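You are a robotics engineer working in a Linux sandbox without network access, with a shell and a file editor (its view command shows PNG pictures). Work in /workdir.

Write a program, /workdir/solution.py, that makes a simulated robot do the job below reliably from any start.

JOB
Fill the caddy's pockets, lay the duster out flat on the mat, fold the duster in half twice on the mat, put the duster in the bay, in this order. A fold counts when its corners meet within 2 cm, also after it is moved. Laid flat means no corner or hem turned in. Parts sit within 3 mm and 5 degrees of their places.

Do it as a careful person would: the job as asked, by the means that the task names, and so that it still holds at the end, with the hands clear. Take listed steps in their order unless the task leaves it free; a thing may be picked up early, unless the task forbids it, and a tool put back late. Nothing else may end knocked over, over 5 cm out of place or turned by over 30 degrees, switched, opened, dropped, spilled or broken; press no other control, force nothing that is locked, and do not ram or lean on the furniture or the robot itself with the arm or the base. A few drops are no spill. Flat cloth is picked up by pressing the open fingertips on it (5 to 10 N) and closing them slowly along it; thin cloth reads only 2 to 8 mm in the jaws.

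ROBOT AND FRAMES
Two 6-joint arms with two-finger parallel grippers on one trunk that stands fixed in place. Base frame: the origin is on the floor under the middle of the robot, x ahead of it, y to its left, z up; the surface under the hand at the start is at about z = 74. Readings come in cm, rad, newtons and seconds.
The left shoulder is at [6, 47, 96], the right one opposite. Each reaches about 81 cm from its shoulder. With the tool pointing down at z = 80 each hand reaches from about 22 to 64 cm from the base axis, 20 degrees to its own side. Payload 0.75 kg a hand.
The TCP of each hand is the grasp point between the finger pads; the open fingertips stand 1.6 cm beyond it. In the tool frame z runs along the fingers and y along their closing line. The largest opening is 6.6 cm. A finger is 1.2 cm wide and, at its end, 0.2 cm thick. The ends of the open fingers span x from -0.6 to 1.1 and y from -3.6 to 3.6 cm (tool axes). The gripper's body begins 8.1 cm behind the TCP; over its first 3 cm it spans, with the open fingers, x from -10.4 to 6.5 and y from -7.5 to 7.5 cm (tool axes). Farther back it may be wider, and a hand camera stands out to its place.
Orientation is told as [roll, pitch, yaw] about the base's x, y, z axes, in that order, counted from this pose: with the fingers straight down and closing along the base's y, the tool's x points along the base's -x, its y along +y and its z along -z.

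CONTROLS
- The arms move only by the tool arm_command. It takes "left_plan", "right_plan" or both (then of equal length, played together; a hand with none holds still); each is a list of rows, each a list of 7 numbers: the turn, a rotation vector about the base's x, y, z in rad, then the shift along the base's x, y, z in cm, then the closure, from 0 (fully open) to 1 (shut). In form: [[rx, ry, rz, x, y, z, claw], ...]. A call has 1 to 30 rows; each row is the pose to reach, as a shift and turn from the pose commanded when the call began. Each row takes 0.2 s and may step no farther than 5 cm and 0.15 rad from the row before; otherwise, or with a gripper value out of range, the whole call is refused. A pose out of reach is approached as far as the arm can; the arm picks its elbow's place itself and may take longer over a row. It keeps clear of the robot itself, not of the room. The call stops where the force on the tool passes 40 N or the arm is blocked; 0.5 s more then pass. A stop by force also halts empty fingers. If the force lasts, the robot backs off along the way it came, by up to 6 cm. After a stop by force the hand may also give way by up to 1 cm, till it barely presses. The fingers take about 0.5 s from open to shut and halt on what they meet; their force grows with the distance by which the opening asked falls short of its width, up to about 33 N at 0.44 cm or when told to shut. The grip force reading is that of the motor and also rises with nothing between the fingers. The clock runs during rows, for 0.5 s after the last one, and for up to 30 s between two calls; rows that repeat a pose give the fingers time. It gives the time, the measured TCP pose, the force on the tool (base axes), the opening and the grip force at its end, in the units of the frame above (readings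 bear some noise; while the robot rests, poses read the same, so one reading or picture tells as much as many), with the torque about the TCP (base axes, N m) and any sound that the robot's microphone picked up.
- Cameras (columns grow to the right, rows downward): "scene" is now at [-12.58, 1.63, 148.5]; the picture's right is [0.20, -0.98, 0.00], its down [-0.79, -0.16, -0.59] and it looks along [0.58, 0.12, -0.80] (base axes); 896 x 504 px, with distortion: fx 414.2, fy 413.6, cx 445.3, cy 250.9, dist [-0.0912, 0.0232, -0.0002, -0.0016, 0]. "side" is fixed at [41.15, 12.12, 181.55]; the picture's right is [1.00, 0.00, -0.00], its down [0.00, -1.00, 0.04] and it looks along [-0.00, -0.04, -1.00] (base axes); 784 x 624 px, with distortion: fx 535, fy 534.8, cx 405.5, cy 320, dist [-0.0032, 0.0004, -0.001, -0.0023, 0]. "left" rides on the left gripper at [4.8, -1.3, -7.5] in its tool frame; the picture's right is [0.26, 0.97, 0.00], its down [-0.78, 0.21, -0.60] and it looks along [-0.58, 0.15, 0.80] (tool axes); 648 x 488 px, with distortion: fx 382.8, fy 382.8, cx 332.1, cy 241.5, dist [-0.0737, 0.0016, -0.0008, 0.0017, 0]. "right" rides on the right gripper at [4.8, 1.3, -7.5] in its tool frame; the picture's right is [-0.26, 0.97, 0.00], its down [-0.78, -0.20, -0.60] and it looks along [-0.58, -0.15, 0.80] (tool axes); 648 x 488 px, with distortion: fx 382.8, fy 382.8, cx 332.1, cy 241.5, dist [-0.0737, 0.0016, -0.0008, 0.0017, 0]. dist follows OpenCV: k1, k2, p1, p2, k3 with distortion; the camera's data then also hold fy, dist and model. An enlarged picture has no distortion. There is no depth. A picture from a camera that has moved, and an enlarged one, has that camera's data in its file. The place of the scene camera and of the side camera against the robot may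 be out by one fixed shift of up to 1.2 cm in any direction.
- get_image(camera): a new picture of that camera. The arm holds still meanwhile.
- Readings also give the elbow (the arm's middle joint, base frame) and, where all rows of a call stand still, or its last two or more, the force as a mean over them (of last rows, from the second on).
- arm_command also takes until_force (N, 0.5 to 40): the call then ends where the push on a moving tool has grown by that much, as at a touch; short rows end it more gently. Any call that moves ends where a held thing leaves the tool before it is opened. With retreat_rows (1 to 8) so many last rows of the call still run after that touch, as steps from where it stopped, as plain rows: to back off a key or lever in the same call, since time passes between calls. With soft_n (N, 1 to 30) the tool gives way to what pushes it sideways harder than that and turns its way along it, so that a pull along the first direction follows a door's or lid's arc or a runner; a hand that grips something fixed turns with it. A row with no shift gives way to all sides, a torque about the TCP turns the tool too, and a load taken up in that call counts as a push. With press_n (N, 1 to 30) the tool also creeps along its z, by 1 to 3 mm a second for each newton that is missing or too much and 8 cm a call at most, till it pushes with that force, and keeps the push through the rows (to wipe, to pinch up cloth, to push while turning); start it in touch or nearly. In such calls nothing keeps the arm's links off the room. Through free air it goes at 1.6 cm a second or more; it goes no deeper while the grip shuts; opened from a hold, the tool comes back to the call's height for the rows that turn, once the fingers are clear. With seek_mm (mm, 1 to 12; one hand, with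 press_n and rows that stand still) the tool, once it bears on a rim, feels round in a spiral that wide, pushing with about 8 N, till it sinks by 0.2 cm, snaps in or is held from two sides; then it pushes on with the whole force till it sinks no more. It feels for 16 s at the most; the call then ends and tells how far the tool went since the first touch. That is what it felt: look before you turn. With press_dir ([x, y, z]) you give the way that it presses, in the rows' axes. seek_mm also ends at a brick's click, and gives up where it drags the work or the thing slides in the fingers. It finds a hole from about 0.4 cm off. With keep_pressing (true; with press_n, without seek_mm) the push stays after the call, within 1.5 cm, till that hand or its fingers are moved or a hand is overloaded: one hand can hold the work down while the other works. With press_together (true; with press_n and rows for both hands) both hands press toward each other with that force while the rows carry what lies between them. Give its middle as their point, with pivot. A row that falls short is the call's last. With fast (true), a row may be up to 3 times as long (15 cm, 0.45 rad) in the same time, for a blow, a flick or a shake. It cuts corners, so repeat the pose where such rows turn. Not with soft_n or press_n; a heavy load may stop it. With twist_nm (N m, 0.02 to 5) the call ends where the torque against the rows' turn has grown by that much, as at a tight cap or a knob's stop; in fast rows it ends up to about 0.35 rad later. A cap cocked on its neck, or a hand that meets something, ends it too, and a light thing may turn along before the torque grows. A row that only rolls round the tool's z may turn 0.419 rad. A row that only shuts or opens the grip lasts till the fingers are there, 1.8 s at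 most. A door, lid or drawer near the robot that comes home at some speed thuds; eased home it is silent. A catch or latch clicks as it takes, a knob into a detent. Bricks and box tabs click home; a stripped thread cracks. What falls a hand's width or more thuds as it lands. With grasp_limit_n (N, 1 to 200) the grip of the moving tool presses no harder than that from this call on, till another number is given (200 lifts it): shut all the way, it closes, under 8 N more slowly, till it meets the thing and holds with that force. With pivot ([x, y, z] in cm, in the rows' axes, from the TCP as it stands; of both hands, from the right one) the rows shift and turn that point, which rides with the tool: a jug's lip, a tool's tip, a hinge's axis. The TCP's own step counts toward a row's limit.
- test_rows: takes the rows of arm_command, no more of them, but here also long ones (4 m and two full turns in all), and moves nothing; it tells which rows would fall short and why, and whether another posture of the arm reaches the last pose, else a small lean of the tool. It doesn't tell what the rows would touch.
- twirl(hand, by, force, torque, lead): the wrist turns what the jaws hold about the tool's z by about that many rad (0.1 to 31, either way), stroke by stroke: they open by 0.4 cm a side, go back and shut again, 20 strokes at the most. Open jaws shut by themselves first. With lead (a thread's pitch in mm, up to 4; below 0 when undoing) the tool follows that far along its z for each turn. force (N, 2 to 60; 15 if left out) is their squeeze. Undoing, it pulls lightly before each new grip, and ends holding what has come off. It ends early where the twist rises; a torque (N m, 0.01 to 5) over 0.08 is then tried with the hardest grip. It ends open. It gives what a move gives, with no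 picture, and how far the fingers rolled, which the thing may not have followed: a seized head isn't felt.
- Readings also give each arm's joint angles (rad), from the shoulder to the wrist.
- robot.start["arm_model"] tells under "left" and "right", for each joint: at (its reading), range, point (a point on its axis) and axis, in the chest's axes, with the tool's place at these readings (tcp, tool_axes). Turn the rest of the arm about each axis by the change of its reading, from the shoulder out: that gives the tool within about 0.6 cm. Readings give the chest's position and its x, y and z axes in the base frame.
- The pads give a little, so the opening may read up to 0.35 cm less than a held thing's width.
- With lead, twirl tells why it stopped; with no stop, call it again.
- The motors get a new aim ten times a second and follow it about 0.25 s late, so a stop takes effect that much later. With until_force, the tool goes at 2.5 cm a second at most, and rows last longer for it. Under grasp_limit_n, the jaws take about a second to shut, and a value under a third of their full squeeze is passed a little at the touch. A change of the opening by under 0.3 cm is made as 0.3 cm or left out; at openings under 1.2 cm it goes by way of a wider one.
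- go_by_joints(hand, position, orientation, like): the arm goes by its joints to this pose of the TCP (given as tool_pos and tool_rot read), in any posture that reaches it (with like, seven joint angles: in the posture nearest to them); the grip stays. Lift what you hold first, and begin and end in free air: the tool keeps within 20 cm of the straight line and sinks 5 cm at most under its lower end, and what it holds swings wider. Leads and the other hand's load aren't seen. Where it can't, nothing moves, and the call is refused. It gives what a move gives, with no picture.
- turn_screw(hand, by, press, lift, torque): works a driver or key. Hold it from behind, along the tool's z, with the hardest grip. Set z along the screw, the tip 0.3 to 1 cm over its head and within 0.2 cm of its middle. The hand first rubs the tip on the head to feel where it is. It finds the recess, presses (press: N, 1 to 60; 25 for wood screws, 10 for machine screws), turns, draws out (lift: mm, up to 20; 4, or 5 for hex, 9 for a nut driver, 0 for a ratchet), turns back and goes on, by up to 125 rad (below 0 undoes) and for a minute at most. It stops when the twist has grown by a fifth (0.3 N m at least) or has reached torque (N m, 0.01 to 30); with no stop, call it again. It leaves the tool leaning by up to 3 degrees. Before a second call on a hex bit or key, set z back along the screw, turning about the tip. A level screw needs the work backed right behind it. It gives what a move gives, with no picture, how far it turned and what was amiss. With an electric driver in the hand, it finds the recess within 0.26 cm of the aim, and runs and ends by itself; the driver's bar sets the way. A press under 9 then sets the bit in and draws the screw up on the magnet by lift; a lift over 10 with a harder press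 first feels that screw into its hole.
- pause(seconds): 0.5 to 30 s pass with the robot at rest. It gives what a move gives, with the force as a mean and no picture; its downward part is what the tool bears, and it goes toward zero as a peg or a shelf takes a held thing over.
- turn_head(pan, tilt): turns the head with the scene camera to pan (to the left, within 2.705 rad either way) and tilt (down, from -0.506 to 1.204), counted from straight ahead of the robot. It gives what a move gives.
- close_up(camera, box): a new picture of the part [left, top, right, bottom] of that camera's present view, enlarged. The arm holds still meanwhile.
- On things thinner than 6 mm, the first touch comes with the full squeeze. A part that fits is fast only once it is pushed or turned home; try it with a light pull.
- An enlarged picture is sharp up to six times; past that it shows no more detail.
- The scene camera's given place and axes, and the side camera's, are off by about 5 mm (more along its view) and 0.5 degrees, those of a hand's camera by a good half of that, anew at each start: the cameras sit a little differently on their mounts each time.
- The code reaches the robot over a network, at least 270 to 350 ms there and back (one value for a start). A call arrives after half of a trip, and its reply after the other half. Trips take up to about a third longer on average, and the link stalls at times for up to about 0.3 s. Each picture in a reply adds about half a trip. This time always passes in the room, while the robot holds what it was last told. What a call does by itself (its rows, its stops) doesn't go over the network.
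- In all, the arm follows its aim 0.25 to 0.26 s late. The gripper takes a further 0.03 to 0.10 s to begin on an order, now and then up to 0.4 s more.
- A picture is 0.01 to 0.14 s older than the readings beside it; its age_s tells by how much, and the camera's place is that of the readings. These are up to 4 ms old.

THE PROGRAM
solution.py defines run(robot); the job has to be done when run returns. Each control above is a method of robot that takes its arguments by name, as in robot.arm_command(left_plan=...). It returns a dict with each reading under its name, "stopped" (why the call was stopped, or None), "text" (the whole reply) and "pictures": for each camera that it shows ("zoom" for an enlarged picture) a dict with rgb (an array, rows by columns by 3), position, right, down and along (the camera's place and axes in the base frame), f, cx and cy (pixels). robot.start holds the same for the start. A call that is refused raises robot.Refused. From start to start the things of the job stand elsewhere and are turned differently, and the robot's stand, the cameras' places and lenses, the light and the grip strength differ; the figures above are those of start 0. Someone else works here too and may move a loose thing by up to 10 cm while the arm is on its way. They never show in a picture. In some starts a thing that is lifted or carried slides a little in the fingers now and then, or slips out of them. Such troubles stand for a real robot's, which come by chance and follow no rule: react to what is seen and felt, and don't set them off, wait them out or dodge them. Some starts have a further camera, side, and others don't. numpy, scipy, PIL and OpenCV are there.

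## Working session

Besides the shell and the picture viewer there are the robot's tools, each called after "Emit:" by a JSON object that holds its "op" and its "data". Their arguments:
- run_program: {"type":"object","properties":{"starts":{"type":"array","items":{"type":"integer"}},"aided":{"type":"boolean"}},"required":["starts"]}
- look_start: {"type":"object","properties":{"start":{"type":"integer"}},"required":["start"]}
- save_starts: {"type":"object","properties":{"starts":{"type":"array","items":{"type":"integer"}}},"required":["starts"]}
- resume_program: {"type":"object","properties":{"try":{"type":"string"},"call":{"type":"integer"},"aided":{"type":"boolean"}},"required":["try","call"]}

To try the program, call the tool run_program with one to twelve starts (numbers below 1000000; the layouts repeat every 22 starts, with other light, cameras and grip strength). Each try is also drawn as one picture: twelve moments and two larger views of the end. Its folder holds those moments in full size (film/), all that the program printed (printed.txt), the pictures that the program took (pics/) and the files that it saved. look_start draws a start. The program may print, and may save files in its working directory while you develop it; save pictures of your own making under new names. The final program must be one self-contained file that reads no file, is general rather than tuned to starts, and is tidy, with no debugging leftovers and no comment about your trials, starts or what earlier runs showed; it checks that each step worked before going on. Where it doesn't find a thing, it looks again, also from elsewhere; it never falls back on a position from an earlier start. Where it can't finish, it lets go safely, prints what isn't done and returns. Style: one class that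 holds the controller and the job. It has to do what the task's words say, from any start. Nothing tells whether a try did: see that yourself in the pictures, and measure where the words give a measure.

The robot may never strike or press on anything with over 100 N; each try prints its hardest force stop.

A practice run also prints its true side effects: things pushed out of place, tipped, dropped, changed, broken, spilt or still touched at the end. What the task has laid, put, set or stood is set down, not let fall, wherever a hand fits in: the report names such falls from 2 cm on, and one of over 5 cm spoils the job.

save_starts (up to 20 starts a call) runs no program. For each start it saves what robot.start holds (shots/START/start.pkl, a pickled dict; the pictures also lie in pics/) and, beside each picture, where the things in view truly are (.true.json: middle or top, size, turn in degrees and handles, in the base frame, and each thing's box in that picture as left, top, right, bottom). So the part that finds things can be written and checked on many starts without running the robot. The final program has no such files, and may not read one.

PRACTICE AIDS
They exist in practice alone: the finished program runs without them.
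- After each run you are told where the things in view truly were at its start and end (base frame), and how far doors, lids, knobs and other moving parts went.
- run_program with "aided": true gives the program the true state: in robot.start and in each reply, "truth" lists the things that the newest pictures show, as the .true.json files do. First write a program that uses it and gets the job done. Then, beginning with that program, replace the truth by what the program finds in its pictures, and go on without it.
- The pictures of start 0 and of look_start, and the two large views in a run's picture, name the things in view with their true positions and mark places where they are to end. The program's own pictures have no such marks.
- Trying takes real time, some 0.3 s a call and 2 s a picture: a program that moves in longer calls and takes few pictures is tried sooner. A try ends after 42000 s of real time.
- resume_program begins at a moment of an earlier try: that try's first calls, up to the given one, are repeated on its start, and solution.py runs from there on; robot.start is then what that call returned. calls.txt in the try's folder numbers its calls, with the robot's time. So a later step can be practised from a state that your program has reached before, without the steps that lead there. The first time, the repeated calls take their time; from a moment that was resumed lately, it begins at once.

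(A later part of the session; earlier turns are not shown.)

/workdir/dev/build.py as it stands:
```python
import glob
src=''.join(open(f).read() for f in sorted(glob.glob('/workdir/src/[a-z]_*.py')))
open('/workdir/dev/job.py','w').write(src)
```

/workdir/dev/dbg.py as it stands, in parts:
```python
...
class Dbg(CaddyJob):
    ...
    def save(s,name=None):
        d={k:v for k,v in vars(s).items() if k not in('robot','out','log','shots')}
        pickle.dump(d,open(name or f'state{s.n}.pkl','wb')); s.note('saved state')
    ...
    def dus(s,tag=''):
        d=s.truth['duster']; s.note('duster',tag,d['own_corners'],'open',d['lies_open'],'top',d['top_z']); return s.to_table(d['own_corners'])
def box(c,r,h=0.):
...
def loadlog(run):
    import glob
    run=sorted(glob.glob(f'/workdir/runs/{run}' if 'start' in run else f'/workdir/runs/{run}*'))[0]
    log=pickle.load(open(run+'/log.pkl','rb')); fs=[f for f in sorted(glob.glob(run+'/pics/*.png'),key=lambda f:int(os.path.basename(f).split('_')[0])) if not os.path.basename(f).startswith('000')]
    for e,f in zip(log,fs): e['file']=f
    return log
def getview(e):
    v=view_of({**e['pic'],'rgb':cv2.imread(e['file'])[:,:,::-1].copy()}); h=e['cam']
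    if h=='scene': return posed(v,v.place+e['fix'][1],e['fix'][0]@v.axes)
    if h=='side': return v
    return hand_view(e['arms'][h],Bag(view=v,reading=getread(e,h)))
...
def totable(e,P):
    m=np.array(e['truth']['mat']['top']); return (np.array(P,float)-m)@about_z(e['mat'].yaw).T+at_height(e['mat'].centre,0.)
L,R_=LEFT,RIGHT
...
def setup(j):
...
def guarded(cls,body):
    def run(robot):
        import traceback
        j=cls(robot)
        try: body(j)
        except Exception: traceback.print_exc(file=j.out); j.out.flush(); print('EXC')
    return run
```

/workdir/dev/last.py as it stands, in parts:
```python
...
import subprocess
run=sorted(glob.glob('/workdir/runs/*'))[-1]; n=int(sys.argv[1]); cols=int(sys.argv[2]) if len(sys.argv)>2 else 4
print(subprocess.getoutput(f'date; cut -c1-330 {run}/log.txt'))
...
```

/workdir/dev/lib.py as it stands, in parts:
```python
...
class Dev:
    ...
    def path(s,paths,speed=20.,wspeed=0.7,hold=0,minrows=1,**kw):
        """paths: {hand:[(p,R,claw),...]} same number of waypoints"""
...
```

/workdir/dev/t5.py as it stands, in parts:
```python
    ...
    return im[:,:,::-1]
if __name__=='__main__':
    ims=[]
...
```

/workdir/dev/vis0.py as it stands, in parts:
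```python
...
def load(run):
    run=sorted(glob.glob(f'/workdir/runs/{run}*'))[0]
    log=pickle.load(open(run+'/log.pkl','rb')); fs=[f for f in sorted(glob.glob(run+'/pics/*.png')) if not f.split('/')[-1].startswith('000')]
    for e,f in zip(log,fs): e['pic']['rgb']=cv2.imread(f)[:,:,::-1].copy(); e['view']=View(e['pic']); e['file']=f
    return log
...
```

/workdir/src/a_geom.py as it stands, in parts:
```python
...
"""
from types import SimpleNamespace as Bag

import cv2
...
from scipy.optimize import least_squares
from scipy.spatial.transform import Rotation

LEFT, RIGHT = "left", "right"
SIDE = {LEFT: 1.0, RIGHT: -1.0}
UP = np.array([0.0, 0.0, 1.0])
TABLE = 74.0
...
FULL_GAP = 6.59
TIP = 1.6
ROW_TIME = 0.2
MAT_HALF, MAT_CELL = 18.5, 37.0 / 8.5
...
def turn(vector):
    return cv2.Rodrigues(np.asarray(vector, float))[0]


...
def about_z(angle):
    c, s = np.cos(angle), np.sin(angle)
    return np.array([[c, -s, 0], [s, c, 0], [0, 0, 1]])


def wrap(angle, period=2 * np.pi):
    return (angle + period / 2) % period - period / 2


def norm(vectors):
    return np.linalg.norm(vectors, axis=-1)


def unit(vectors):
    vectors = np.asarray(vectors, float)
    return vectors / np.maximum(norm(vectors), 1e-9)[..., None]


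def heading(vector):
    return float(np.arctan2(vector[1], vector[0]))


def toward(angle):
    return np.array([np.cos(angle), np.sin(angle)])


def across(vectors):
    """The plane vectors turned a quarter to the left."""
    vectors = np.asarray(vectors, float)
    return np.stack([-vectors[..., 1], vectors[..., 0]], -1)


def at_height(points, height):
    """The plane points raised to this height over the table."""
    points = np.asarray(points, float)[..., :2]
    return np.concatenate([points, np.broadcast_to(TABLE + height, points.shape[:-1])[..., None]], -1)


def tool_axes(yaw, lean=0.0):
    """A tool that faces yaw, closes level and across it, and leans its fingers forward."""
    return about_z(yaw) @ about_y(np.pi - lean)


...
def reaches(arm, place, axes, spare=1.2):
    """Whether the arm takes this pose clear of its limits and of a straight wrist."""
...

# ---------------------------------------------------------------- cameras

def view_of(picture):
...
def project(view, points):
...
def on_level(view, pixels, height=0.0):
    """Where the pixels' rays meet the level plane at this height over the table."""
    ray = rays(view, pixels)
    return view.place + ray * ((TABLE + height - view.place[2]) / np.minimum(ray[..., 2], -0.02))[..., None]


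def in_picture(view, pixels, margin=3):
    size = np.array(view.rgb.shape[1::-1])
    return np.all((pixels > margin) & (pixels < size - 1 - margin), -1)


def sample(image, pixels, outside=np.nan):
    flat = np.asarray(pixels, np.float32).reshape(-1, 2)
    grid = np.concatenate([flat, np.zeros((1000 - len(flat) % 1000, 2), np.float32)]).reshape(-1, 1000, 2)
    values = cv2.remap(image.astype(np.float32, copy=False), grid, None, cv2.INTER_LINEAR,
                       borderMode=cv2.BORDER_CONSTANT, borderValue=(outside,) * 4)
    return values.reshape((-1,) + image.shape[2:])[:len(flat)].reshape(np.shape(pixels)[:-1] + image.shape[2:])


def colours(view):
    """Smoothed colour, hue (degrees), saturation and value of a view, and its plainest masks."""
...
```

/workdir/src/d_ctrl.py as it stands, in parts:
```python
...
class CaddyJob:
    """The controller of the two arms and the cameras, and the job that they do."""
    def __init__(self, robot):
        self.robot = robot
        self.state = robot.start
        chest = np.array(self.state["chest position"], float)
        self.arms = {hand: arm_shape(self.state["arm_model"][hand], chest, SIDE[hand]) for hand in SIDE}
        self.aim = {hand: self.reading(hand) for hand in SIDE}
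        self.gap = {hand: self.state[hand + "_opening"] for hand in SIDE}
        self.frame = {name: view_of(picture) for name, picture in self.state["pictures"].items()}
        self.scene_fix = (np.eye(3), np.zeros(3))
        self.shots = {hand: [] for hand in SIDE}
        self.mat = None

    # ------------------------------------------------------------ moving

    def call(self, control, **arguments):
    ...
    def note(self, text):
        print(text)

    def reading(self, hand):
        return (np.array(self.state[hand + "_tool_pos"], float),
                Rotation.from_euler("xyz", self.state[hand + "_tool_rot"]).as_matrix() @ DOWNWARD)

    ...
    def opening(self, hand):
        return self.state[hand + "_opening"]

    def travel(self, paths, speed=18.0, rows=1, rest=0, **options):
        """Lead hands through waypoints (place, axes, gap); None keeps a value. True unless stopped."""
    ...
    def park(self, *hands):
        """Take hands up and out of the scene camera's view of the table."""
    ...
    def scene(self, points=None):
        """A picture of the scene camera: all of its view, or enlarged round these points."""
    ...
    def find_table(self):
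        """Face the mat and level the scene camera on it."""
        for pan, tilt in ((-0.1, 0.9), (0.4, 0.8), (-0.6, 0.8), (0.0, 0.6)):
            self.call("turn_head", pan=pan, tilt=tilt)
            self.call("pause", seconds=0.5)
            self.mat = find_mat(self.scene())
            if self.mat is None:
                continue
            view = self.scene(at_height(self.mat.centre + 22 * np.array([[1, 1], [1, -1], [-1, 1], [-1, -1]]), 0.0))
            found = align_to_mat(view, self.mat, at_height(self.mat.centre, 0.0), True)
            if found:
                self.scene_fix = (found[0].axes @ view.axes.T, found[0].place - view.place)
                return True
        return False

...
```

View /workdir/v/s.png

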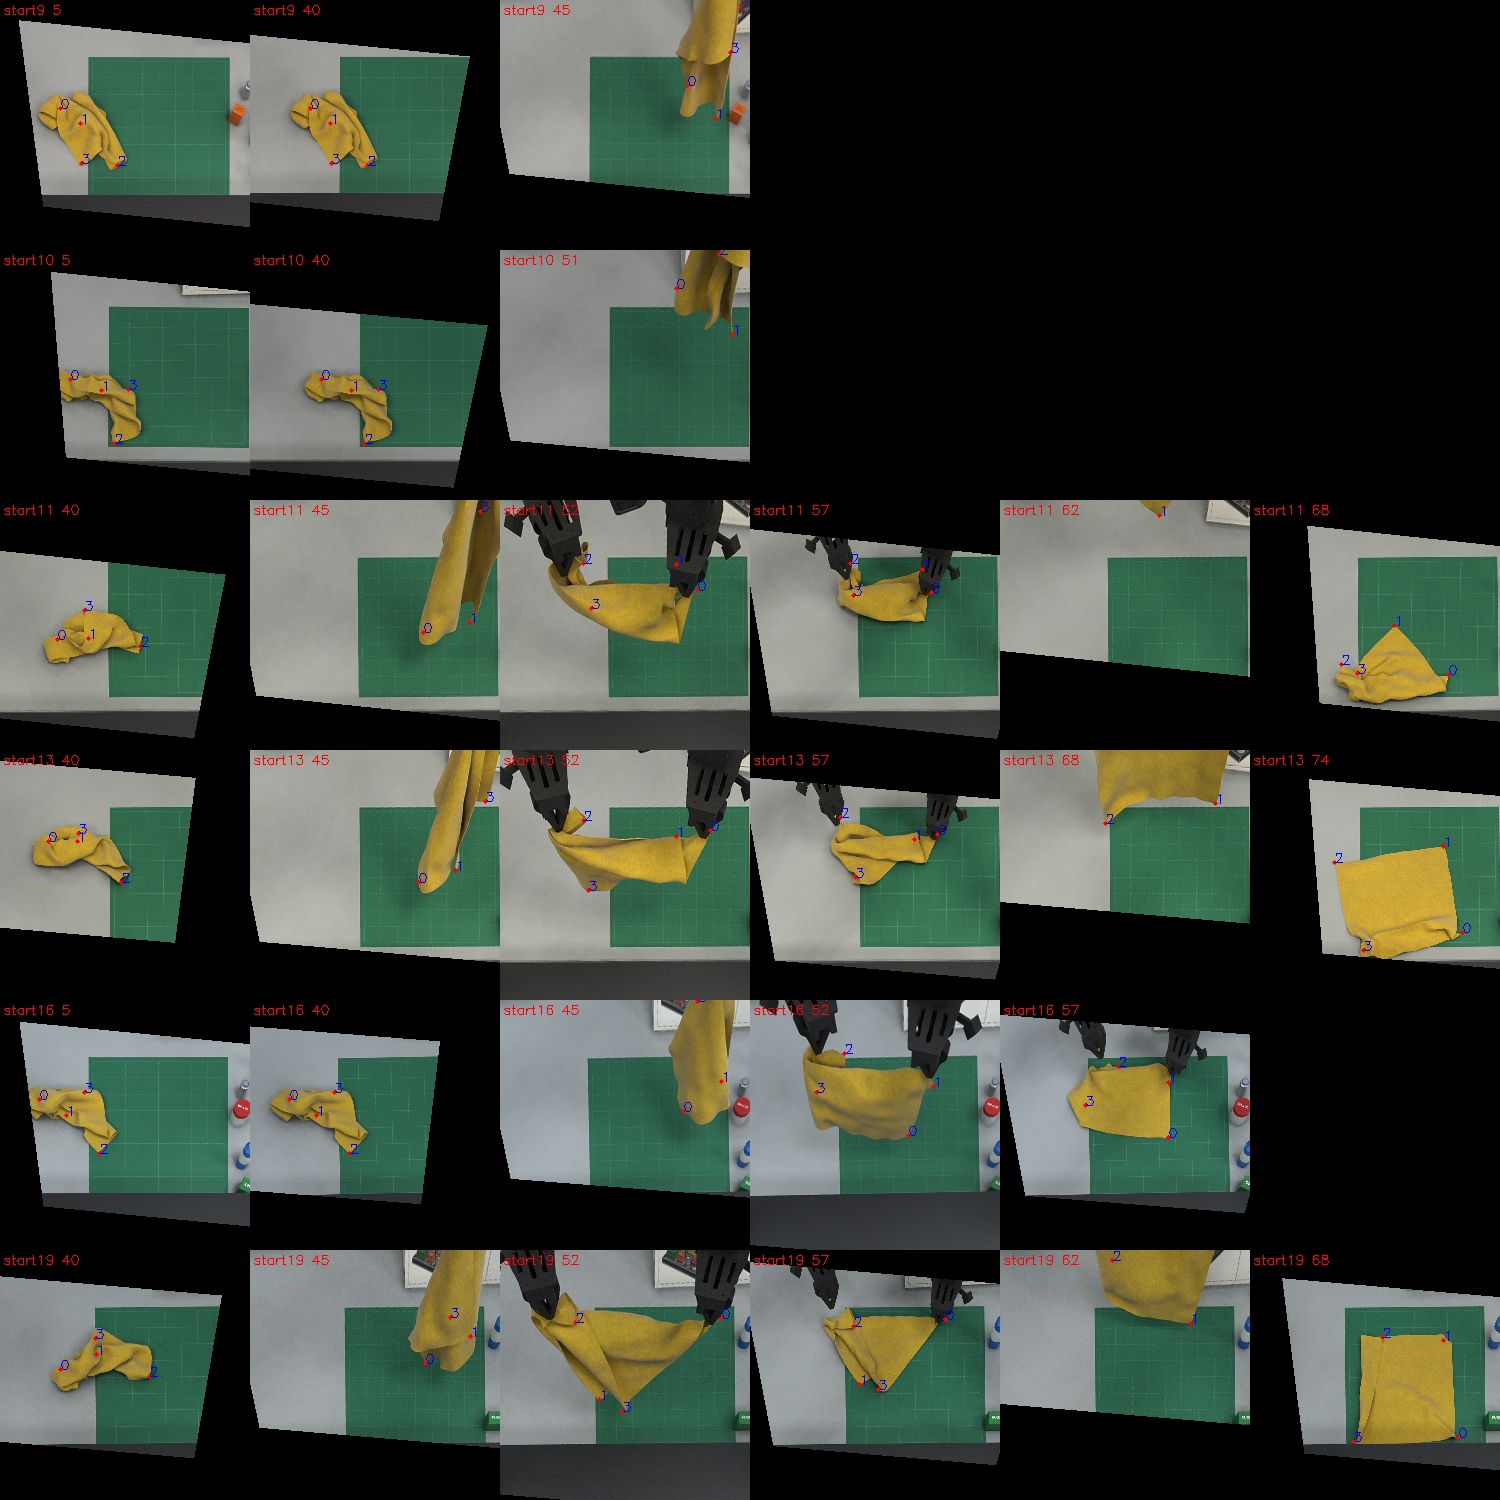

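```bash
cd /workdir; python3 - <<'E'
s=open('src/a_geom.py').read()
s=s.replace("TIP = 1.6\n","TIP = np.array([0.3, 0.0, 1.65])\n")
s=s.replace('''# ---------------------------------------------------------------- cameras
''','''def hull_of(gap):
    """Points on the gripper's outside in the tool frame; the first eight are the finger ends."""
    points = []
    for z in (1.65, 0.8, 0.0, -1.0, -2.0, -3.5, -5.0, -6.5):
        half, thick = min(0.6 + 0.27 * (1.7 - z), 2.4), min(0.25 + 0.52 * (1.7 - z), 4.0)
        points += [[0.3 + x, side * (gap / 2 + y), z] for x in (-half, half) for side in (-1, 1) for y in (0, thick)]
    blocks = [((-2, 2.5), np.linspace(-7.5, 7.5, 7), (-8, -11)), ((3.7, 6.5), (-2.7, 0, 2.7), (-5.6, -8.6)),
              ((-12, -9.5, -7, -4.5), (-3, 0, 3), (-8, -11.5, -15)), ((-4, 0, 4), (-4, 0, 4), (-15, -20, -23))]
    return np.array(points + [[x, y, z] for xs, ys, zs in blocks for x in xs for y in ys for z in zs], float)


def body(place, axes, gap):
    return place + hull_of(gap) @ axes.T


def tip_pose(spot, axes):
    """The pose that has the fingertips' middle at this spot."""
    return spot - axes @ TIP, axes


# ---------------------------------------------------------------- cameras
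''')
s=s.replace("from types import SimpleNamespace as Bag\n","from functools import lru_cache\nfrom itertools import permutations\nfrom types import SimpleNamespace as Bag\n")
s=s.replace("def hull_of(gap):","@lru_cache(None)\ndef hull_of(gap):")
s=s.replace("from scipy.spatial.transform import Rotation\n","from scipy.spatial.distance import cdist\nfrom scipy.spatial.transform import Rotation\n")
s=s.replace('''def tool_axes(yaw''','''def square(centre, half, yaw=0.0):
    """Corners of a rectangle, counter-clockwise from the one at +x, +y."""
    return np.asarray(centre)[:2] + (np.array([[1, 1], [-1, 1], [-1, -1], [1, -1]]) * half) @ about_z(yaw)[:2, :2].T


def tool_axes(yaw''')
open('src/a_geom.py','w').write(s)
s=open('src/d_ctrl.py').read()
s=s.replace("at_height(self.mat.centre + 22 * np.array([[1, 1], [1, -1], [-1, 1], [-1, -1]]), 0.0)","at_height(square(self.mat.centre, 22), 0.0)")
s=s.replace("        self.mat = None\n","        self.mat = None\n        self.cloth = 29.3\n        self.laid = None\n")
open('src/d_ctrl.py','w').write(s)
E
cat > src/b_cloth.py <<'E'


# ---------------------------------------------------------------- the duster

OUTLINE_STEP = 0.25


def yellowness(view):
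    red, green, blue = np.moveaxis(colours(view).smooth, -1, 0)
    return (np.minimum(red, green) - blue - 1.5 * np.maximum(0.68 * red - green, 0)) / (red + green + blue + 25)


def find_duster(view, mat):
    """The largest yellow patch on the bench, as an even, counter-clockwise outline on the table."""
    score = yellowness(view)
    bench = np.zeros(score.shape, np.uint8)
    rim = np.linspace(square(mat.centre, [25, 62]), np.roll(square(mat.centre, [25, 62]), -1, 0), 12, axis=1)
    cv2.fillPoly(bench, [project(view, at_height(rim.reshape(-1, 2), 1.0)).astype(np.int32)], 1)
    labels, count = ndimage.label((score > 0.16) & (bench > 0))
    if not count:
        return None
    patch = labels == np.bincount(labels[labels > 0]).argmax()
    mask = ndimage.binary_dilation(patch, iterations=4) & (score > 0.45 * np.median(score[patch]))
    pixels = max(cv2.findContours(mask.astype(np.uint8), cv2.RETR_EXTERNAL, cv2.CHAIN_APPROX_NONE)[0], key=len)[:, 0]
    spots = ndimage.gaussian_filter1d(on_level(view, pixels, 0.2)[:, :2], 1.5, axis=0, mode="wrap")
    area = cv2.contourArea(spots.astype(np.float32), True)
    if abs(area) < 60:
        return None
    spots = np.vstack([spots, spots[:1]])[::int(np.sign(area))]
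    run = np.r_[0, np.cumsum(norm(np.diff(spots, axis=0)))]
    outline = np.stack([np.interp(np.arange(0, run[-1], OUTLINE_STEP), run, row) for row in spots.T], -1)
    moments = cv2.moments(outline.astype(np.float32))
    return Bag(outline=outline, area=abs(area), view=view, whole=bool(in_picture(view, pixels).all()),
               centre=np.array([moments["m10"], moments["m01"]]) / moments["m00"])


def depth_in(outline, points):
    """How far plane points lie inside an outline; below zero outside."""
    flat = np.reshape(points, (-1, 2))
    distances = cdist(flat, outline)
    nearest = distances.argmin(1)
    inward = across(np.roll(outline, -2, 0) - np.roll(outline, 2, 0))[nearest]
    return (distances.min(1) * np.sign(np.sum((flat - outline[nearest]) * inward, -1))).reshape(np.shape(points)[:-1])


def bends(outline, reach):
    """How far the outline turns left at each point, between chords of this length."""
    steps = int(round(reach / OUTLINE_STEP))
    before, after = outline - np.roll(outline, steps, 0), np.roll(outline, -steps, 0) - outline
    return np.arctan2(np.sum(across(before) * after, -1), np.sum(before * after, -1))


def bulge(outline, first, last):
    """How far the outline strays from its chord between two of its points."""
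    run = np.roll(outline, -first, 0)[:(last - first) % len(outline) + 1]
    return float(np.abs((run - run[0]) @ across(unit(run[-1] - run[0]))).max())


def roughness(duster, spot, radius):
    """How much the cloth's brightness varies round a spot; little where it lies single and flat."""
    offsets = np.mgrid[-radius:radius:0.25, -radius:radius:0.25].reshape(2, -1).T
    points = spot + offsets[norm(offsets) < radius]
    points = points[depth_in(duster.outline, points) > 0.2]
    if len(points) < 10:
        return 1.0
    values = sample(colours(duster.view).val, project(duster.view, at_height(points, 0.2)), 1.0)
    return float(np.ptp(np.percentile(np.log(values + 1), [3, 97])))


def outline_tips(duster):
    """The points of the outline, each with the odds that it is one of the duster's own corners."""
    outline = duster.outline
    fine, middle, coarse = (bends(outline, reach) for reach in (0.75, 2.0, 4.5))
    sharp = fine + middle
    tips = []
    for index in np.nonzero((sharp == ndimage.maximum_filter1d(sharp, 19, mode="wrap")) & (middle > 0.5))[0]:
        rough = roughness(duster, outline[index], 3.5)
        odds = (np.exp(-((coarse[index] - 1.6) / 0.5) ** 2) + np.clip(fine[index] - 0.4, 0, 1)
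                + np.exp(-(rough / 0.25) ** 2)) / 3
        tips.append(Bag(index=int(index), spot=outline[index], odds=float(odds), rough=rough,
                        bend=(fine[index], middle[index], coarse[index])))
    return tips


def fit_rectangle(outline):
    """The rectangle that follows most of an outline, and how far the outline strays from it."""
    centre, size, angle = cv2.minAreaRect(outline.astype(np.float32))
    yaw = wrap(np.radians(angle), np.pi / 2)
    size = size if abs(wrap(np.radians(angle), np.pi)) <= np.pi / 4 else size[::-1]

    def outside(a):
        return (np.abs((outline - a[:2]) @ about_z(a[4])[:2, :2]) - a[2:4]).max(1)

    a = least_squares(outside, np.r_[centre, np.array(size) / 2, yaw], loss="soft_l1", f_scale=0.15).x
    ideal = square(a[:2], a[2:4], a[4])
    corners = np.array([outline[(outline @ toward(a[4] + (k + 0.5) * np.pi / 2)).argmax()] for k in range(4)])
    return Bag(centre=a[:2], size=2 * a[2:4], yaw=a[4], corners=corners, blunt=norm(corners - ideal),
               stray=float(np.abs(outside(a)).max()))
E
cat > src/f_duster.py <<'E'

    # ------------------------------------------------------------ handling cloth

    def tip(self, hand):
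        place, axes = self.pose(hand)
        return place + axes @ TIP

    def is_clear(self, place, axes, gap):
        """Whether the gripper keeps off the table, the robot's deck and the back of the bench."""
        points = body(place, axes, gap)
        x, height = points[:, 0], points[:, 2] - TABLE
        return not (np.any(height[16:] < 0.7) or np.any((x < 20.3) & (height < 10.5))
                    or np.any((x > self.mat.centre[0] + 22 + 0.3 * height) & (height < 28)))

    def stance(self, hand, spot, yaw, lean=0.0, gap=4.5):
        """A pose with level fingertips at the spot, leaning as near to the given angle as can be."""
        for tried in sorted(np.arange(-0.5, 0.78, 0.06), key=lambda angle: abs(angle - lean)):
            pose = tip_pose(spot, tool_axes(yaw, tried))
            if reaches(self.arms[hand], *pose) and self.is_clear(*pose, gap):
                return pose
        return None

    def reaching(self, hand, spot, height, yaw, lean=0.0):
        """A pose with the fingertips at the spot, tilted away from the shoulder as far as needed."""
        spot = at_height(spot, height)
        hinge = np.r_[-across(unit((spot - self.arms[hand].shoulder)[:2])), 0]
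        for tilt in np.arange(0, 1.3, 0.03):
            pose = tip_pose(spot, turn(tilt * hinge) @ tool_axes(yaw, lean))
            if reaches(self.arms[hand], *pose):
                break
        return pose

    def carry(self, paths, speed=14.0, **options):
        """Lead the fingertips through waypoints (spot, height, yaw, lean)."""
        return self.travel({hand: [self.reaching(hand, *point) for point in path] for hand, path in paths.items()},
                           speed=speed, **options)

    def correct(self, poses, deeper=0.0):
        """Add what the tools lack of these poses to their command."""
        paths = {}
        for hand, (place, axes) in poses.items():
            now, goal = self.pose(hand), self.goal(hand)
            paths[hand] = [(goal[0] + place - now[0] - deeper * UP, axes @ now[1].T @ goal[1])]
        self.travel(paths, speed=6, rest=1)

    def come_down(self, poses, gap, clear=8.0):
        """Bring open fingers over these poses, and gently down into them."""
        paths = {}
        for hand, (place, axes) in poses.items():
            start = self.goal(hand)[0]
            paths[hand] = [(np.r_[start[:2], max(start[2], place[2] + clear)],), (place + clear * UP, axes, gap),
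                           (place + 1.5 * UP,)]
        self.travel(paths, rest=1)
        self.correct(poses, -0.6)
        self.correct(poses)

    def gather(self, hands, slide=np.zeros(3), **options):
        """Shut the fingers slowly along the cloth."""
        paths = {}
        for hand in hands:
            place, gap = self.goal(hand)[0], self.gap[hand]
            steps = [gap] * (4 if options else 1) + list(np.arange(gap - 0.65, 1.6, -0.65)) + [1.3, 0.55, 0.0]
            paths[hand] = [(place + slide * (1 - step / gap), None, step) for step in steps]
        self.travel(paths, **options)

    def holds_cloth(self, hand):
        return self.opening(hand) > 0.08

    def take_up(self, hands):
        """Raise a pinch a little, and grip anew where the fingers have jammed short of full force."""
        low = {hand: self.pose(hand)[0] for hand in hands}
        self.travel({hand: [(self.goal(hand)[0] + 2.8 * UP,)] for hand in hands}, speed=8, rest=1)
        for hand in hands:
            self.aim[hand][0][2] = self.reading(hand)[0][2] + 0.7
        for _ in range(3):
            weak = [hand for hand in hands if self.holds_cloth(hand) and self.state[hand + "_grasp_force"] < 12]
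            if not weak:
                break
            self.travel({hand: [(low[hand] + 0.3 * UP,), (), (None, None, 1.3), (None, None, 0.0), self.goal(hand)]
                         for hand in weak}, rest=1)
        return all(self.holds_cloth(hand) for hand in hands)

    def pinch(self, poses, gap=4.5):
        """Press the open fingertips on the cloth and pinch it up. True if every hand has it."""
        self.come_down(poses, gap)
        self.gather(poses, press_n=4, press_dir=[0, 0, -1])
        return self.take_up(poses)

    def smooth_out(self, hands, sweep):
        """Set a pinch down and open the fingers along the cloth, so that it lies flat again."""
        self.correct({hand: (self.pose(hand)[0] + (TABLE + 0.15 - self.tip(hand)[2]) * UP, self.pose(hand)[1])
                      for hand in hands}, 0.3)
        self.travel({hand: [(self.goal(hand)[0] + np.r_[sweep, 0], None, 4.5)] for hand in hands}, rows=4, rest=1)
        self.park(*hands)

    def let_go(self, hands, sweep=np.zeros(2)):
        """Open the fingers and draw them out of the cloth."""
        paths = {}
        for hand in hands:
            place = self.goal(hand)[0]
            paths[hand] = [(None, None, 2.2), (place + np.r_[sweep, 0.5], None, 3.2), (place + np.r_[1.3 * sweep, 7],)]
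        self.travel(paths, speed=8)
        self.park(*hands)

    # ------------------------------------------------------------ opening the duster

    def see_duster(self):
        """The duster's outline from an enlarged picture, looking round for it if need be."""
        region = square(self.mat.centre + [0, 4], [23, 29])
        for _ in range(3):
            duster = find_duster(self.scene(at_height(region, 0.0)), self.mat)
            if duster and duster.whole:
                return duster
            duster = find_duster(self.scene(), self.mat)
            if duster:
                region = square(duster.centre, 27)
        return duster

    def work_centre(self):
        """The place on the mat for the open duster that both arms reach best."""
        room = MAT_HALF - self.cloth / 2 - 1.5
        return np.clip([44.0, 0.0], self.mat.centre - room, self.mat.centre + room)

    def pinch_near(self, hand, duster, spot, yaw, lean, within):
        """The best pinch at an outline's tip with both fingertips on the cloth, and its cost."""
        offsets = np.mgrid[-6:6.1:0.4, -6:6.1:0.4].reshape(2, -1).T
        middles = spot + offsets[depth_in(duster.outline, spot + offsets) > 1.2]
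        options = []
        for change in np.linspace(-within, within, 13):
            span = 2.25 * across(toward(yaw + change))
            fit = middles[depth_in(duster.outline, np.stack([middles + span, middles - span])).min(0) > 0.7]
            if len(fit):
                middle = fit[norm(fit - spot).argmin()]
                options.append((norm(middle - spot) + 1.5 * abs(change), middle, yaw + change))
        for cost, middle, facing in sorted(options, key=lambda option: option[0]):
            pose = self.stance(hand, at_height(middle, 0.3), facing, lean)
            if pose:
                return Bag(pose=pose, cost=cost, yaw=facing)
        return None

    def pinch_pair(self, duster, spots):
        """Pinches for both hands at two tips of the outline, facing one another, or None."""
        line = heading(spots[LEFT] - spots[RIGHT])
        if abs(wrap(line - np.pi / 2)) > 1.9:
            return None
        for lean in (0.3, 0.7):
            grips = {hand: self.pinch_near(hand, duster, spots[hand], wrap(line + np.pi * (hand == LEFT)), lean, 1.2)
                     for hand in SIDE}
            if not all(grips.values()):
                return None
            if cdist(*(body(*grip.pose, 4.5) for grip in grips.values())).min() > 3:
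                return grips
        return None

    def hold_apart(self, centre, width, height, line=np.pi / 2):
        """Waypoints for both hands at the ends of a level line."""
        lean = float(np.interp(width, [12, 22], [0.75, 0.3]))
        return {hand: (np.asarray(centre) + SIDE[hand] * width / 2 * toward(line), height,
                       line - np.pi * (hand == LEFT), lean) for hand in SIDE}

    def carry_apart(self, lines, **options):
        lines = [self.hold_apart(*line) for line in lines]
        return self.carry({hand: [line[hand] for line in lines] for hand in SIDE}, **options)

    def hand_span(self):
        return float(norm(self.tip(LEFT) - self.tip(RIGHT)))

    def hang_between(self, centre, height):
        """Lift what both hands hold, and swing it square to the robot."""
        left, right = self.tip(LEFT)[:2], self.tip(RIGHT)[:2]
        start, width = (left + right) / 2, self.hand_span()
        twist = wrap(heading(left - right) - np.pi / 2)
        self.carry_apart([(start + part * (centre - start), width, 8 + part * (height - 8),
                           np.pi / 2 + twist * (1 - part ** 2)) for part in np.linspace(0, 1, 5)])
        return width

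    def pull_taut(self, centre, width, height):
        """Draw the hands apart till the cloth holds them back."""
        while width < 42 and width - self.hand_span() < 1.7 and all(map(self.holds_cloth, SIDE)):
            width += 2.0
            self.carry_apart([(centre, width, height)], rest=1)
        return self.hand_span() + 0.8

    def spread(self, grips, way):
        """Hang the duster between two pinches and lay it down, moving along x this way (1 or -1)."""
        if not self.pinch({hand: grip.pose for hand, grip in grips.items()}):
            self.let_go(SIDE)
            return
        centre = self.work_centre()
        width = self.pull_taut(centre, self.hang_between(centre, 31.0), 31.0)
        end = centre + [way * 13.0, 0]
        self.note(f"spread way {way} width {width:.1f}")
        self.carry_apart([(end - [way * back, 0], width, height)
                          for back, height in ((29, 31.0), (27, 26.0), (2.5, 3.5), (0, 1.5))])
        self.smooth_out(SIDE, [way * 2.0, 0])
        self.laid = [end + [0, side * width / 2] for side in (1, -1)]

    def trail(self, hand, grip):
        """Hang the duster from one pinch, so that it untwists, and trail it across the mat."""
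        if not self.pinch({hand: grip.pose}):
            self.let_go([hand])
            return
        centre = self.work_centre()
        start, end = centre + {LEFT: [[-1, -14], [-6, 22]], RIGHT: [[13, 6], [-12, -12]]}[hand]
        yaw = heading(start - self.arms[hand].shoulder[:2])
        self.carry({hand: [(self.tip(hand), 15.0, grip.yaw), ((self.tip(hand)[:2] + start) / 2, 38.0, yaw),
                           (start, 40.0, yaw)]}, speed=16)
        self.carry({hand: [(start + part * (end - start), height, yaw)
                           for part, height in ((0.1, 32.0), (0.9, 4.5), (1.0, 1.5))]})
        self.smooth_out([hand], 1.5 * unit(end - start))
        self.laid = [end, end + 0.01]

    def trailing(self, duster, spots):
        """How far spots lie from where the duster was last held, as a share of its farthest point."""
        if self.laid is None:
            return np.zeros(len(spots))
        held = np.linspace(*self.laid, 30)
        return cdist(spots, held).min(1) / cdist(duster.outline, held).min(1).max()

    def best_pair(self, duster):
        """The two tips that are most likely the ends of one hem, as pinches and a way to lay them."""
        tips = outline_tips(duster)
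        behind = self.trailing(duster, [tip.spot for tip in tips])
        pairs = []
        for (i, a), (k, b) in permutations(enumerate(tips), 2):
            length = norm(a.spot - b.spot)
            straight = np.exp(-(bulge(duster.outline, a.index, b.index) / 2.0) ** 2)
            merit = (a.odds + b.odds + 0.6 * (behind[i] ** 2 + behind[k] ** 2) + 0.7 * straight
                     + np.interp(length, [14, 22, 29, 31, 34], [-0.6, 0.3, 0.8, 0.8, 0.2]))
            if length > 14:
                pairs.append((merit, a, b))
        best = None
        for merit, a, b in sorted(pairs, key=lambda pair: -pair[0])[:12]:
            for spots in ({LEFT: a.spot, RIGHT: b.spot}, {LEFT: b.spot, RIGHT: a.spot}):
                grips = self.pinch_pair(duster, spots) if best is None or merit > best.merit else None
                if grips:
                    worth = merit - 0.06 * sum(max(grip.cost - 3.3, 0) for grip in grips.values())
                    if best is None or worth > best.merit:
                        inward = (duster.centre - spots[LEFT]) @ across(spots[LEFT] - spots[RIGHT])
                        best = Bag(merit=worth, grips=grips, way=float(np.sign(inward)), spots=spots)
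        return best

    def best_single(self, duster):
        """The tip that is most likely a corner, as a hand and its pinch."""
        tips = outline_tips(duster)
        behind = self.trailing(duster, [tip.spot for tip in tips])
        merits = [tip.odds + 0.4 * share + 0.03 * norm(tip.spot - duster.centre) for tip, share in zip(tips, behind)]
        for k in np.argsort(merits)[::-1]:
            for hand in SIDE:
                yaw = heading(tips[k].spot - self.arms[hand].shoulder[:2])
                grip = self.pinch_near(hand, duster, tips[k].spot, yaw, 0.0, 1.5)
                if grip:
                    return hand, grip
        return None
E
cat > dev/cl3.py <<'E'
from dbg import *
class D3(Dbg):
    def play(s,rows,o):
        ok=super().play(rows,o)
        if 'fall' in s.state['text'] or 'short' in s.state['text']: s.note('   SHORT',s.state['text'][:200].replace('\n',' '))
        return ok
    def pinch(s,poses,*a,**k):
        r=super().pinch(poses,*a,**k); s.note('  pinch',r,*[f"{h[0]} {s.tip(h)} o={s.opening(h)} g={s.state[h+'_grasp_force']}" for h in poses]); s.plan.update({h:p+R@TIP for h,(p,R) in poses.items()},**{h+'y':R[:,1] for h,(p,R) in poses.items()}); s.dump(); return r
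    def smooth_out(s,hs,*a):
        s.note('  down',*[f"{h[0]} {s.tip(h)} o={s.opening(h)}" for h in hs]); super().smooth_out(hs,*a)
    def see_duster(s):
        d=super().see_duster(); s.plan={}; s.log[-1]['plan']=s.plan; s.log[-1]['laid']=s.laid; s.log[-1]['tag']='duster'; s.dump()
        r=fit_rectangle(d.outline); t=s.truth.get('duster',{})
        s.note(f'look area {d.area/s.cloth**2:.2f} true {t.get("lies_open")} rect',r.centre,r.size,'%.0f'%np.degrees(r.yaw),r.blunt,'%.2f'%r.stray); return d
    def dump(s): pickle.dump(s.log,open('log.pkl','wb'))
E
cat > dev/states.py <<'E'
import sys,glob; sys.path.insert(0,'/workdir/dev')
from dbg import *
def tile(e,n=250,s=4.6,label=''):
    v=getview(e); d=find_duster(v,e['mat']); c=d.centre if d else e['mat'].centre; g=(np.arange(n)-n/2)/s
    P=np.stack(np.broadcast_arrays(c[0]-g[:,None],c[1]-g[None,:],74.2),-1)
    im=np.nan_to_num(sample(cv2.GaussianBlur(v.rgb,(0,0),1.),project(v,P))).astype(np.uint8)[:,:,::-1].copy()
    px=lambda q:(int(n/2-(q[1]-c[1])*s),int(n/2-(q[0]-c[0])*s))
    if 'duster' in e['truth']:
        for k,q in enumerate(totable(e,e['truth']['duster']['own_corners'])):
            p=px(on_level(v,project(v,np.array(q)),.2)); cv2.circle(im,p,2,(0,0,255),-1); cv2.putText(im,str(k),p,0,.4,(0,0,255),1)
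    if d:
        for t in outline_tips(d): cv2.circle(im,px(t.spot),int(1+8*t.odds),(255,255,255),1)
    pl=e.get('plan',{})
    for h,col in((L,(255,0,0)),(R_,(255,0,255))):
        if h in pl: cv2.line(im,px(pl[h]+2.25*pl[h+'y']),px(pl[h]-2.25*pl[h+'y']),col,2)
    cv2.putText(im,f"{label} n{e['n']} {d.area/858 if d else 0:.2f}",(3,14),0,.45,(0,0,0),3); cv2.putText(im,f"{label} n{e['n']} {d.area/858 if d else 0:.2f}",(3,14),0,.45,(255,255,255),1)
    return im
if __name__=='__main__':
    num=sys.argv[1] if sys.argv[1]!='last' else os.path.basename(sorted(glob.glob('/workdir/runs/*'))[-1])[:3]
    cols=int(sys.argv[2]); n=1680//cols; rows=[]; a=int(sys.argv[3]) if len(sys.argv)>3 else 0
    for run in sorted(glob.glob(f'/workdir/runs/{num}*')):
        run=os.path.basename(run); ims=[tile(e,n,n/50,run[9:]) for e in [e for e in loadlog(run) if e['tag']=='duster'][a:a+cols]]
        rows.append(np.hstack(ims+[np.zeros((n,n,3),np.uint8)]*(cols-len(ims))))
    cv2.imwrite('/workdir/v/s.png',np.vstack(rows))
E
python3 dev/build.py; cat > dev/t10.py <<'E'
import sys; sys.path.insert(0,'/workdir/dev')
from states import *
ims=[]
for run in ['008_start9','008_start10','008_start11','008_start13','008_start16','008_start19']:
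    lg=[e for e in loadlog(run) if e['cam']=='scene' and e['tag']!='cal' and e['mat'] is not None and 'zoom' in e['file']]
    for e in (lg[1] if len(lg)<6 or run[-2:]=='10' else lg[0],lg[-1]):
        t=time.time(); ims.append(tile(e,260,5.2,run[9:]))
        st=pickle.load(open(f'/workdir/shots/{run[9:]}/start.pkl','rb')); j=CaddyJob(Bag(start=st)); j.mat=e['mat']; j.arms=e['arms']
        d=find_duster(getview(e),e['mat']); t=time.time(); b=j.best_pair(d); t1=time.time(); s=j.best_single(d); print(run,d.whole,b and (b.merit,b.way,b.spots),'%.1f %.1f'%(t1-t,time.time()-t1),s and s[1].pose[0])
cv2.imwrite('/workdir/v/s.png',np.vstack([np.hstack(ims[:6]),np.hstack(ims[6:])]))
E
python3 dev/t10.py
```

```text
008_start9 True (np.float64(1.303227998663647), -1.0, {'left': array([43.03, 25.34]), 'right': array([31.16,  2.39])}) 0.1 0.0 [33.07 14.13 75.94]
008_start9 True None 0.4 0.0 [ 45.36 -13.69  75.94]
008_start10 True (np.float64(1.972942387991809), -1.0, {'left': array([44.87, 19.89]), 'right': array([25.86,  5.87])}) 0.0 0.0 [29.61  3.57 75.94]
008_start10 True None 0.2 0.0 [ 62.31 -13.16  75.88]
008_start11 False (np.float64(1.4645907792710562), -1.0, {'left': array([35.58, 18.38]), 'right': array([43.05, -1.51])}) 0.1 0.0 [39.82 17.35 75.94]
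008_start11 True (np.float64(2.159969967289172), -1.0, {'left': array([33.18, 13.28]), 'right': array([ 32.23, -16.32])}) 0.0 0.0 [42.59 -3.19 75.97]
008_start13 False (np.float64(1.4466100311669838), -1.0, {'left': array([56.12, 21.07]), 'right': array([42.24,  4.56])}) 0.1 0.0 [45.65  5.91 75.94]
008_start13 False (np.float64(3.22756608867072), 1.0, {'left': array([47.25, 13.52]), 'right': array([ 51.82, -15.14])}) 0.0 0.0 [45.5  10.51 75.94]
008_start16 True (np.float64(1.9385968702034118), -1.0, {'left': array([49.85, 25.25]), 'right': array([32.91,  9.8 ])}) 0.1 0.0 [36.31 10.73 75.94]
008_start16 True (np.float64(2.3656439372796974), -1.0, {'left': array([40.36, 14.9 ]), 'right': array([36.94, -8.36])}) 0.0 0.0 [39.61 -6.52 75.96]
008_start19 True (np.float64(1.6775230272775574), -1.0, {'left': array([39.36, 23.07]), 'right': array([39.61, -3.02])}) 0.0 0.0 [49.92  7.15 75.97]
008_start19 True (np.float64(2.7403570527521475), -1.0, {'left': array([22.61,  8.61]), 'right': array([ 23.58, -18.74])}) 0.1 0.0 [48.64  4.17 75.98]
```

View /workdir/v/s.png

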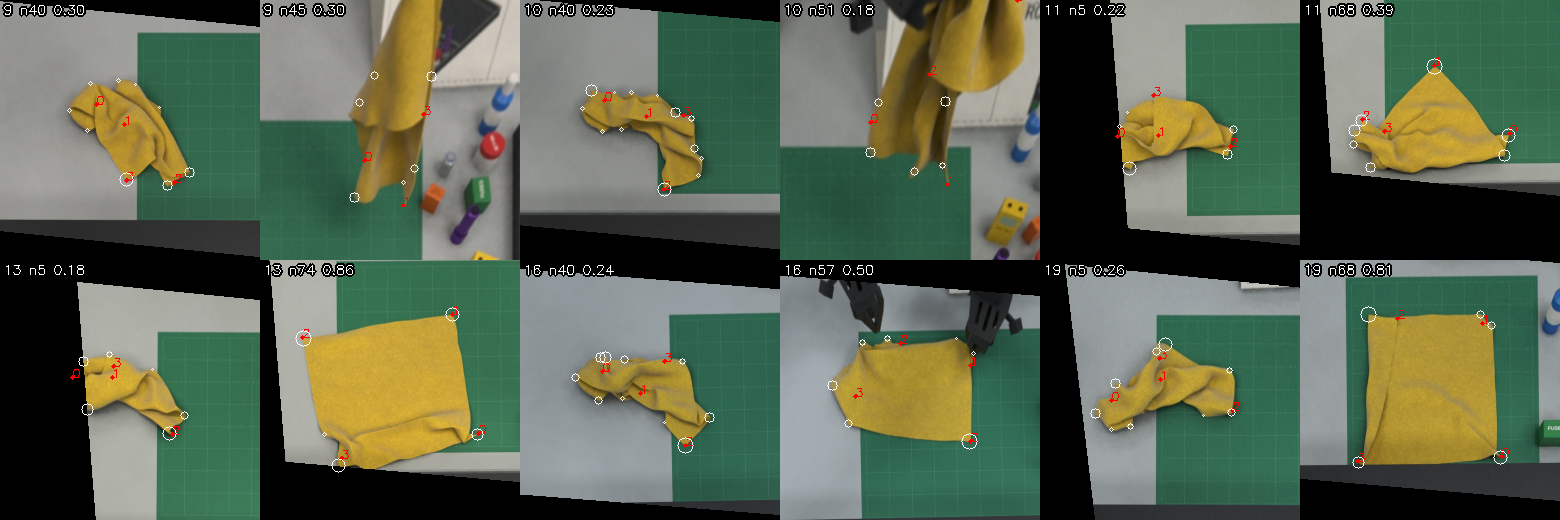

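```bash
cd /workdir; cat > solution.py <<'E'
import sys; sys.path.insert(0,'/workdir/dev')
from cl3 import *
def body(j):
    setup(j)
    for k in range(6):
        d=j.see_duster(); j.save(f's{k}.pkl')
        if k==5: break
        p=j.best_pair(d) if j.laid is not None else None
        if p: j.note('pair %.2f'%p.merit,p.way,p.spots); j.spread(p.grips,p.way)
        else: h,g=j.best_single(d); j.note('single',h); j.trail(h,g)
run=guarded(D3,body)
E
```

```text
(no output)
```

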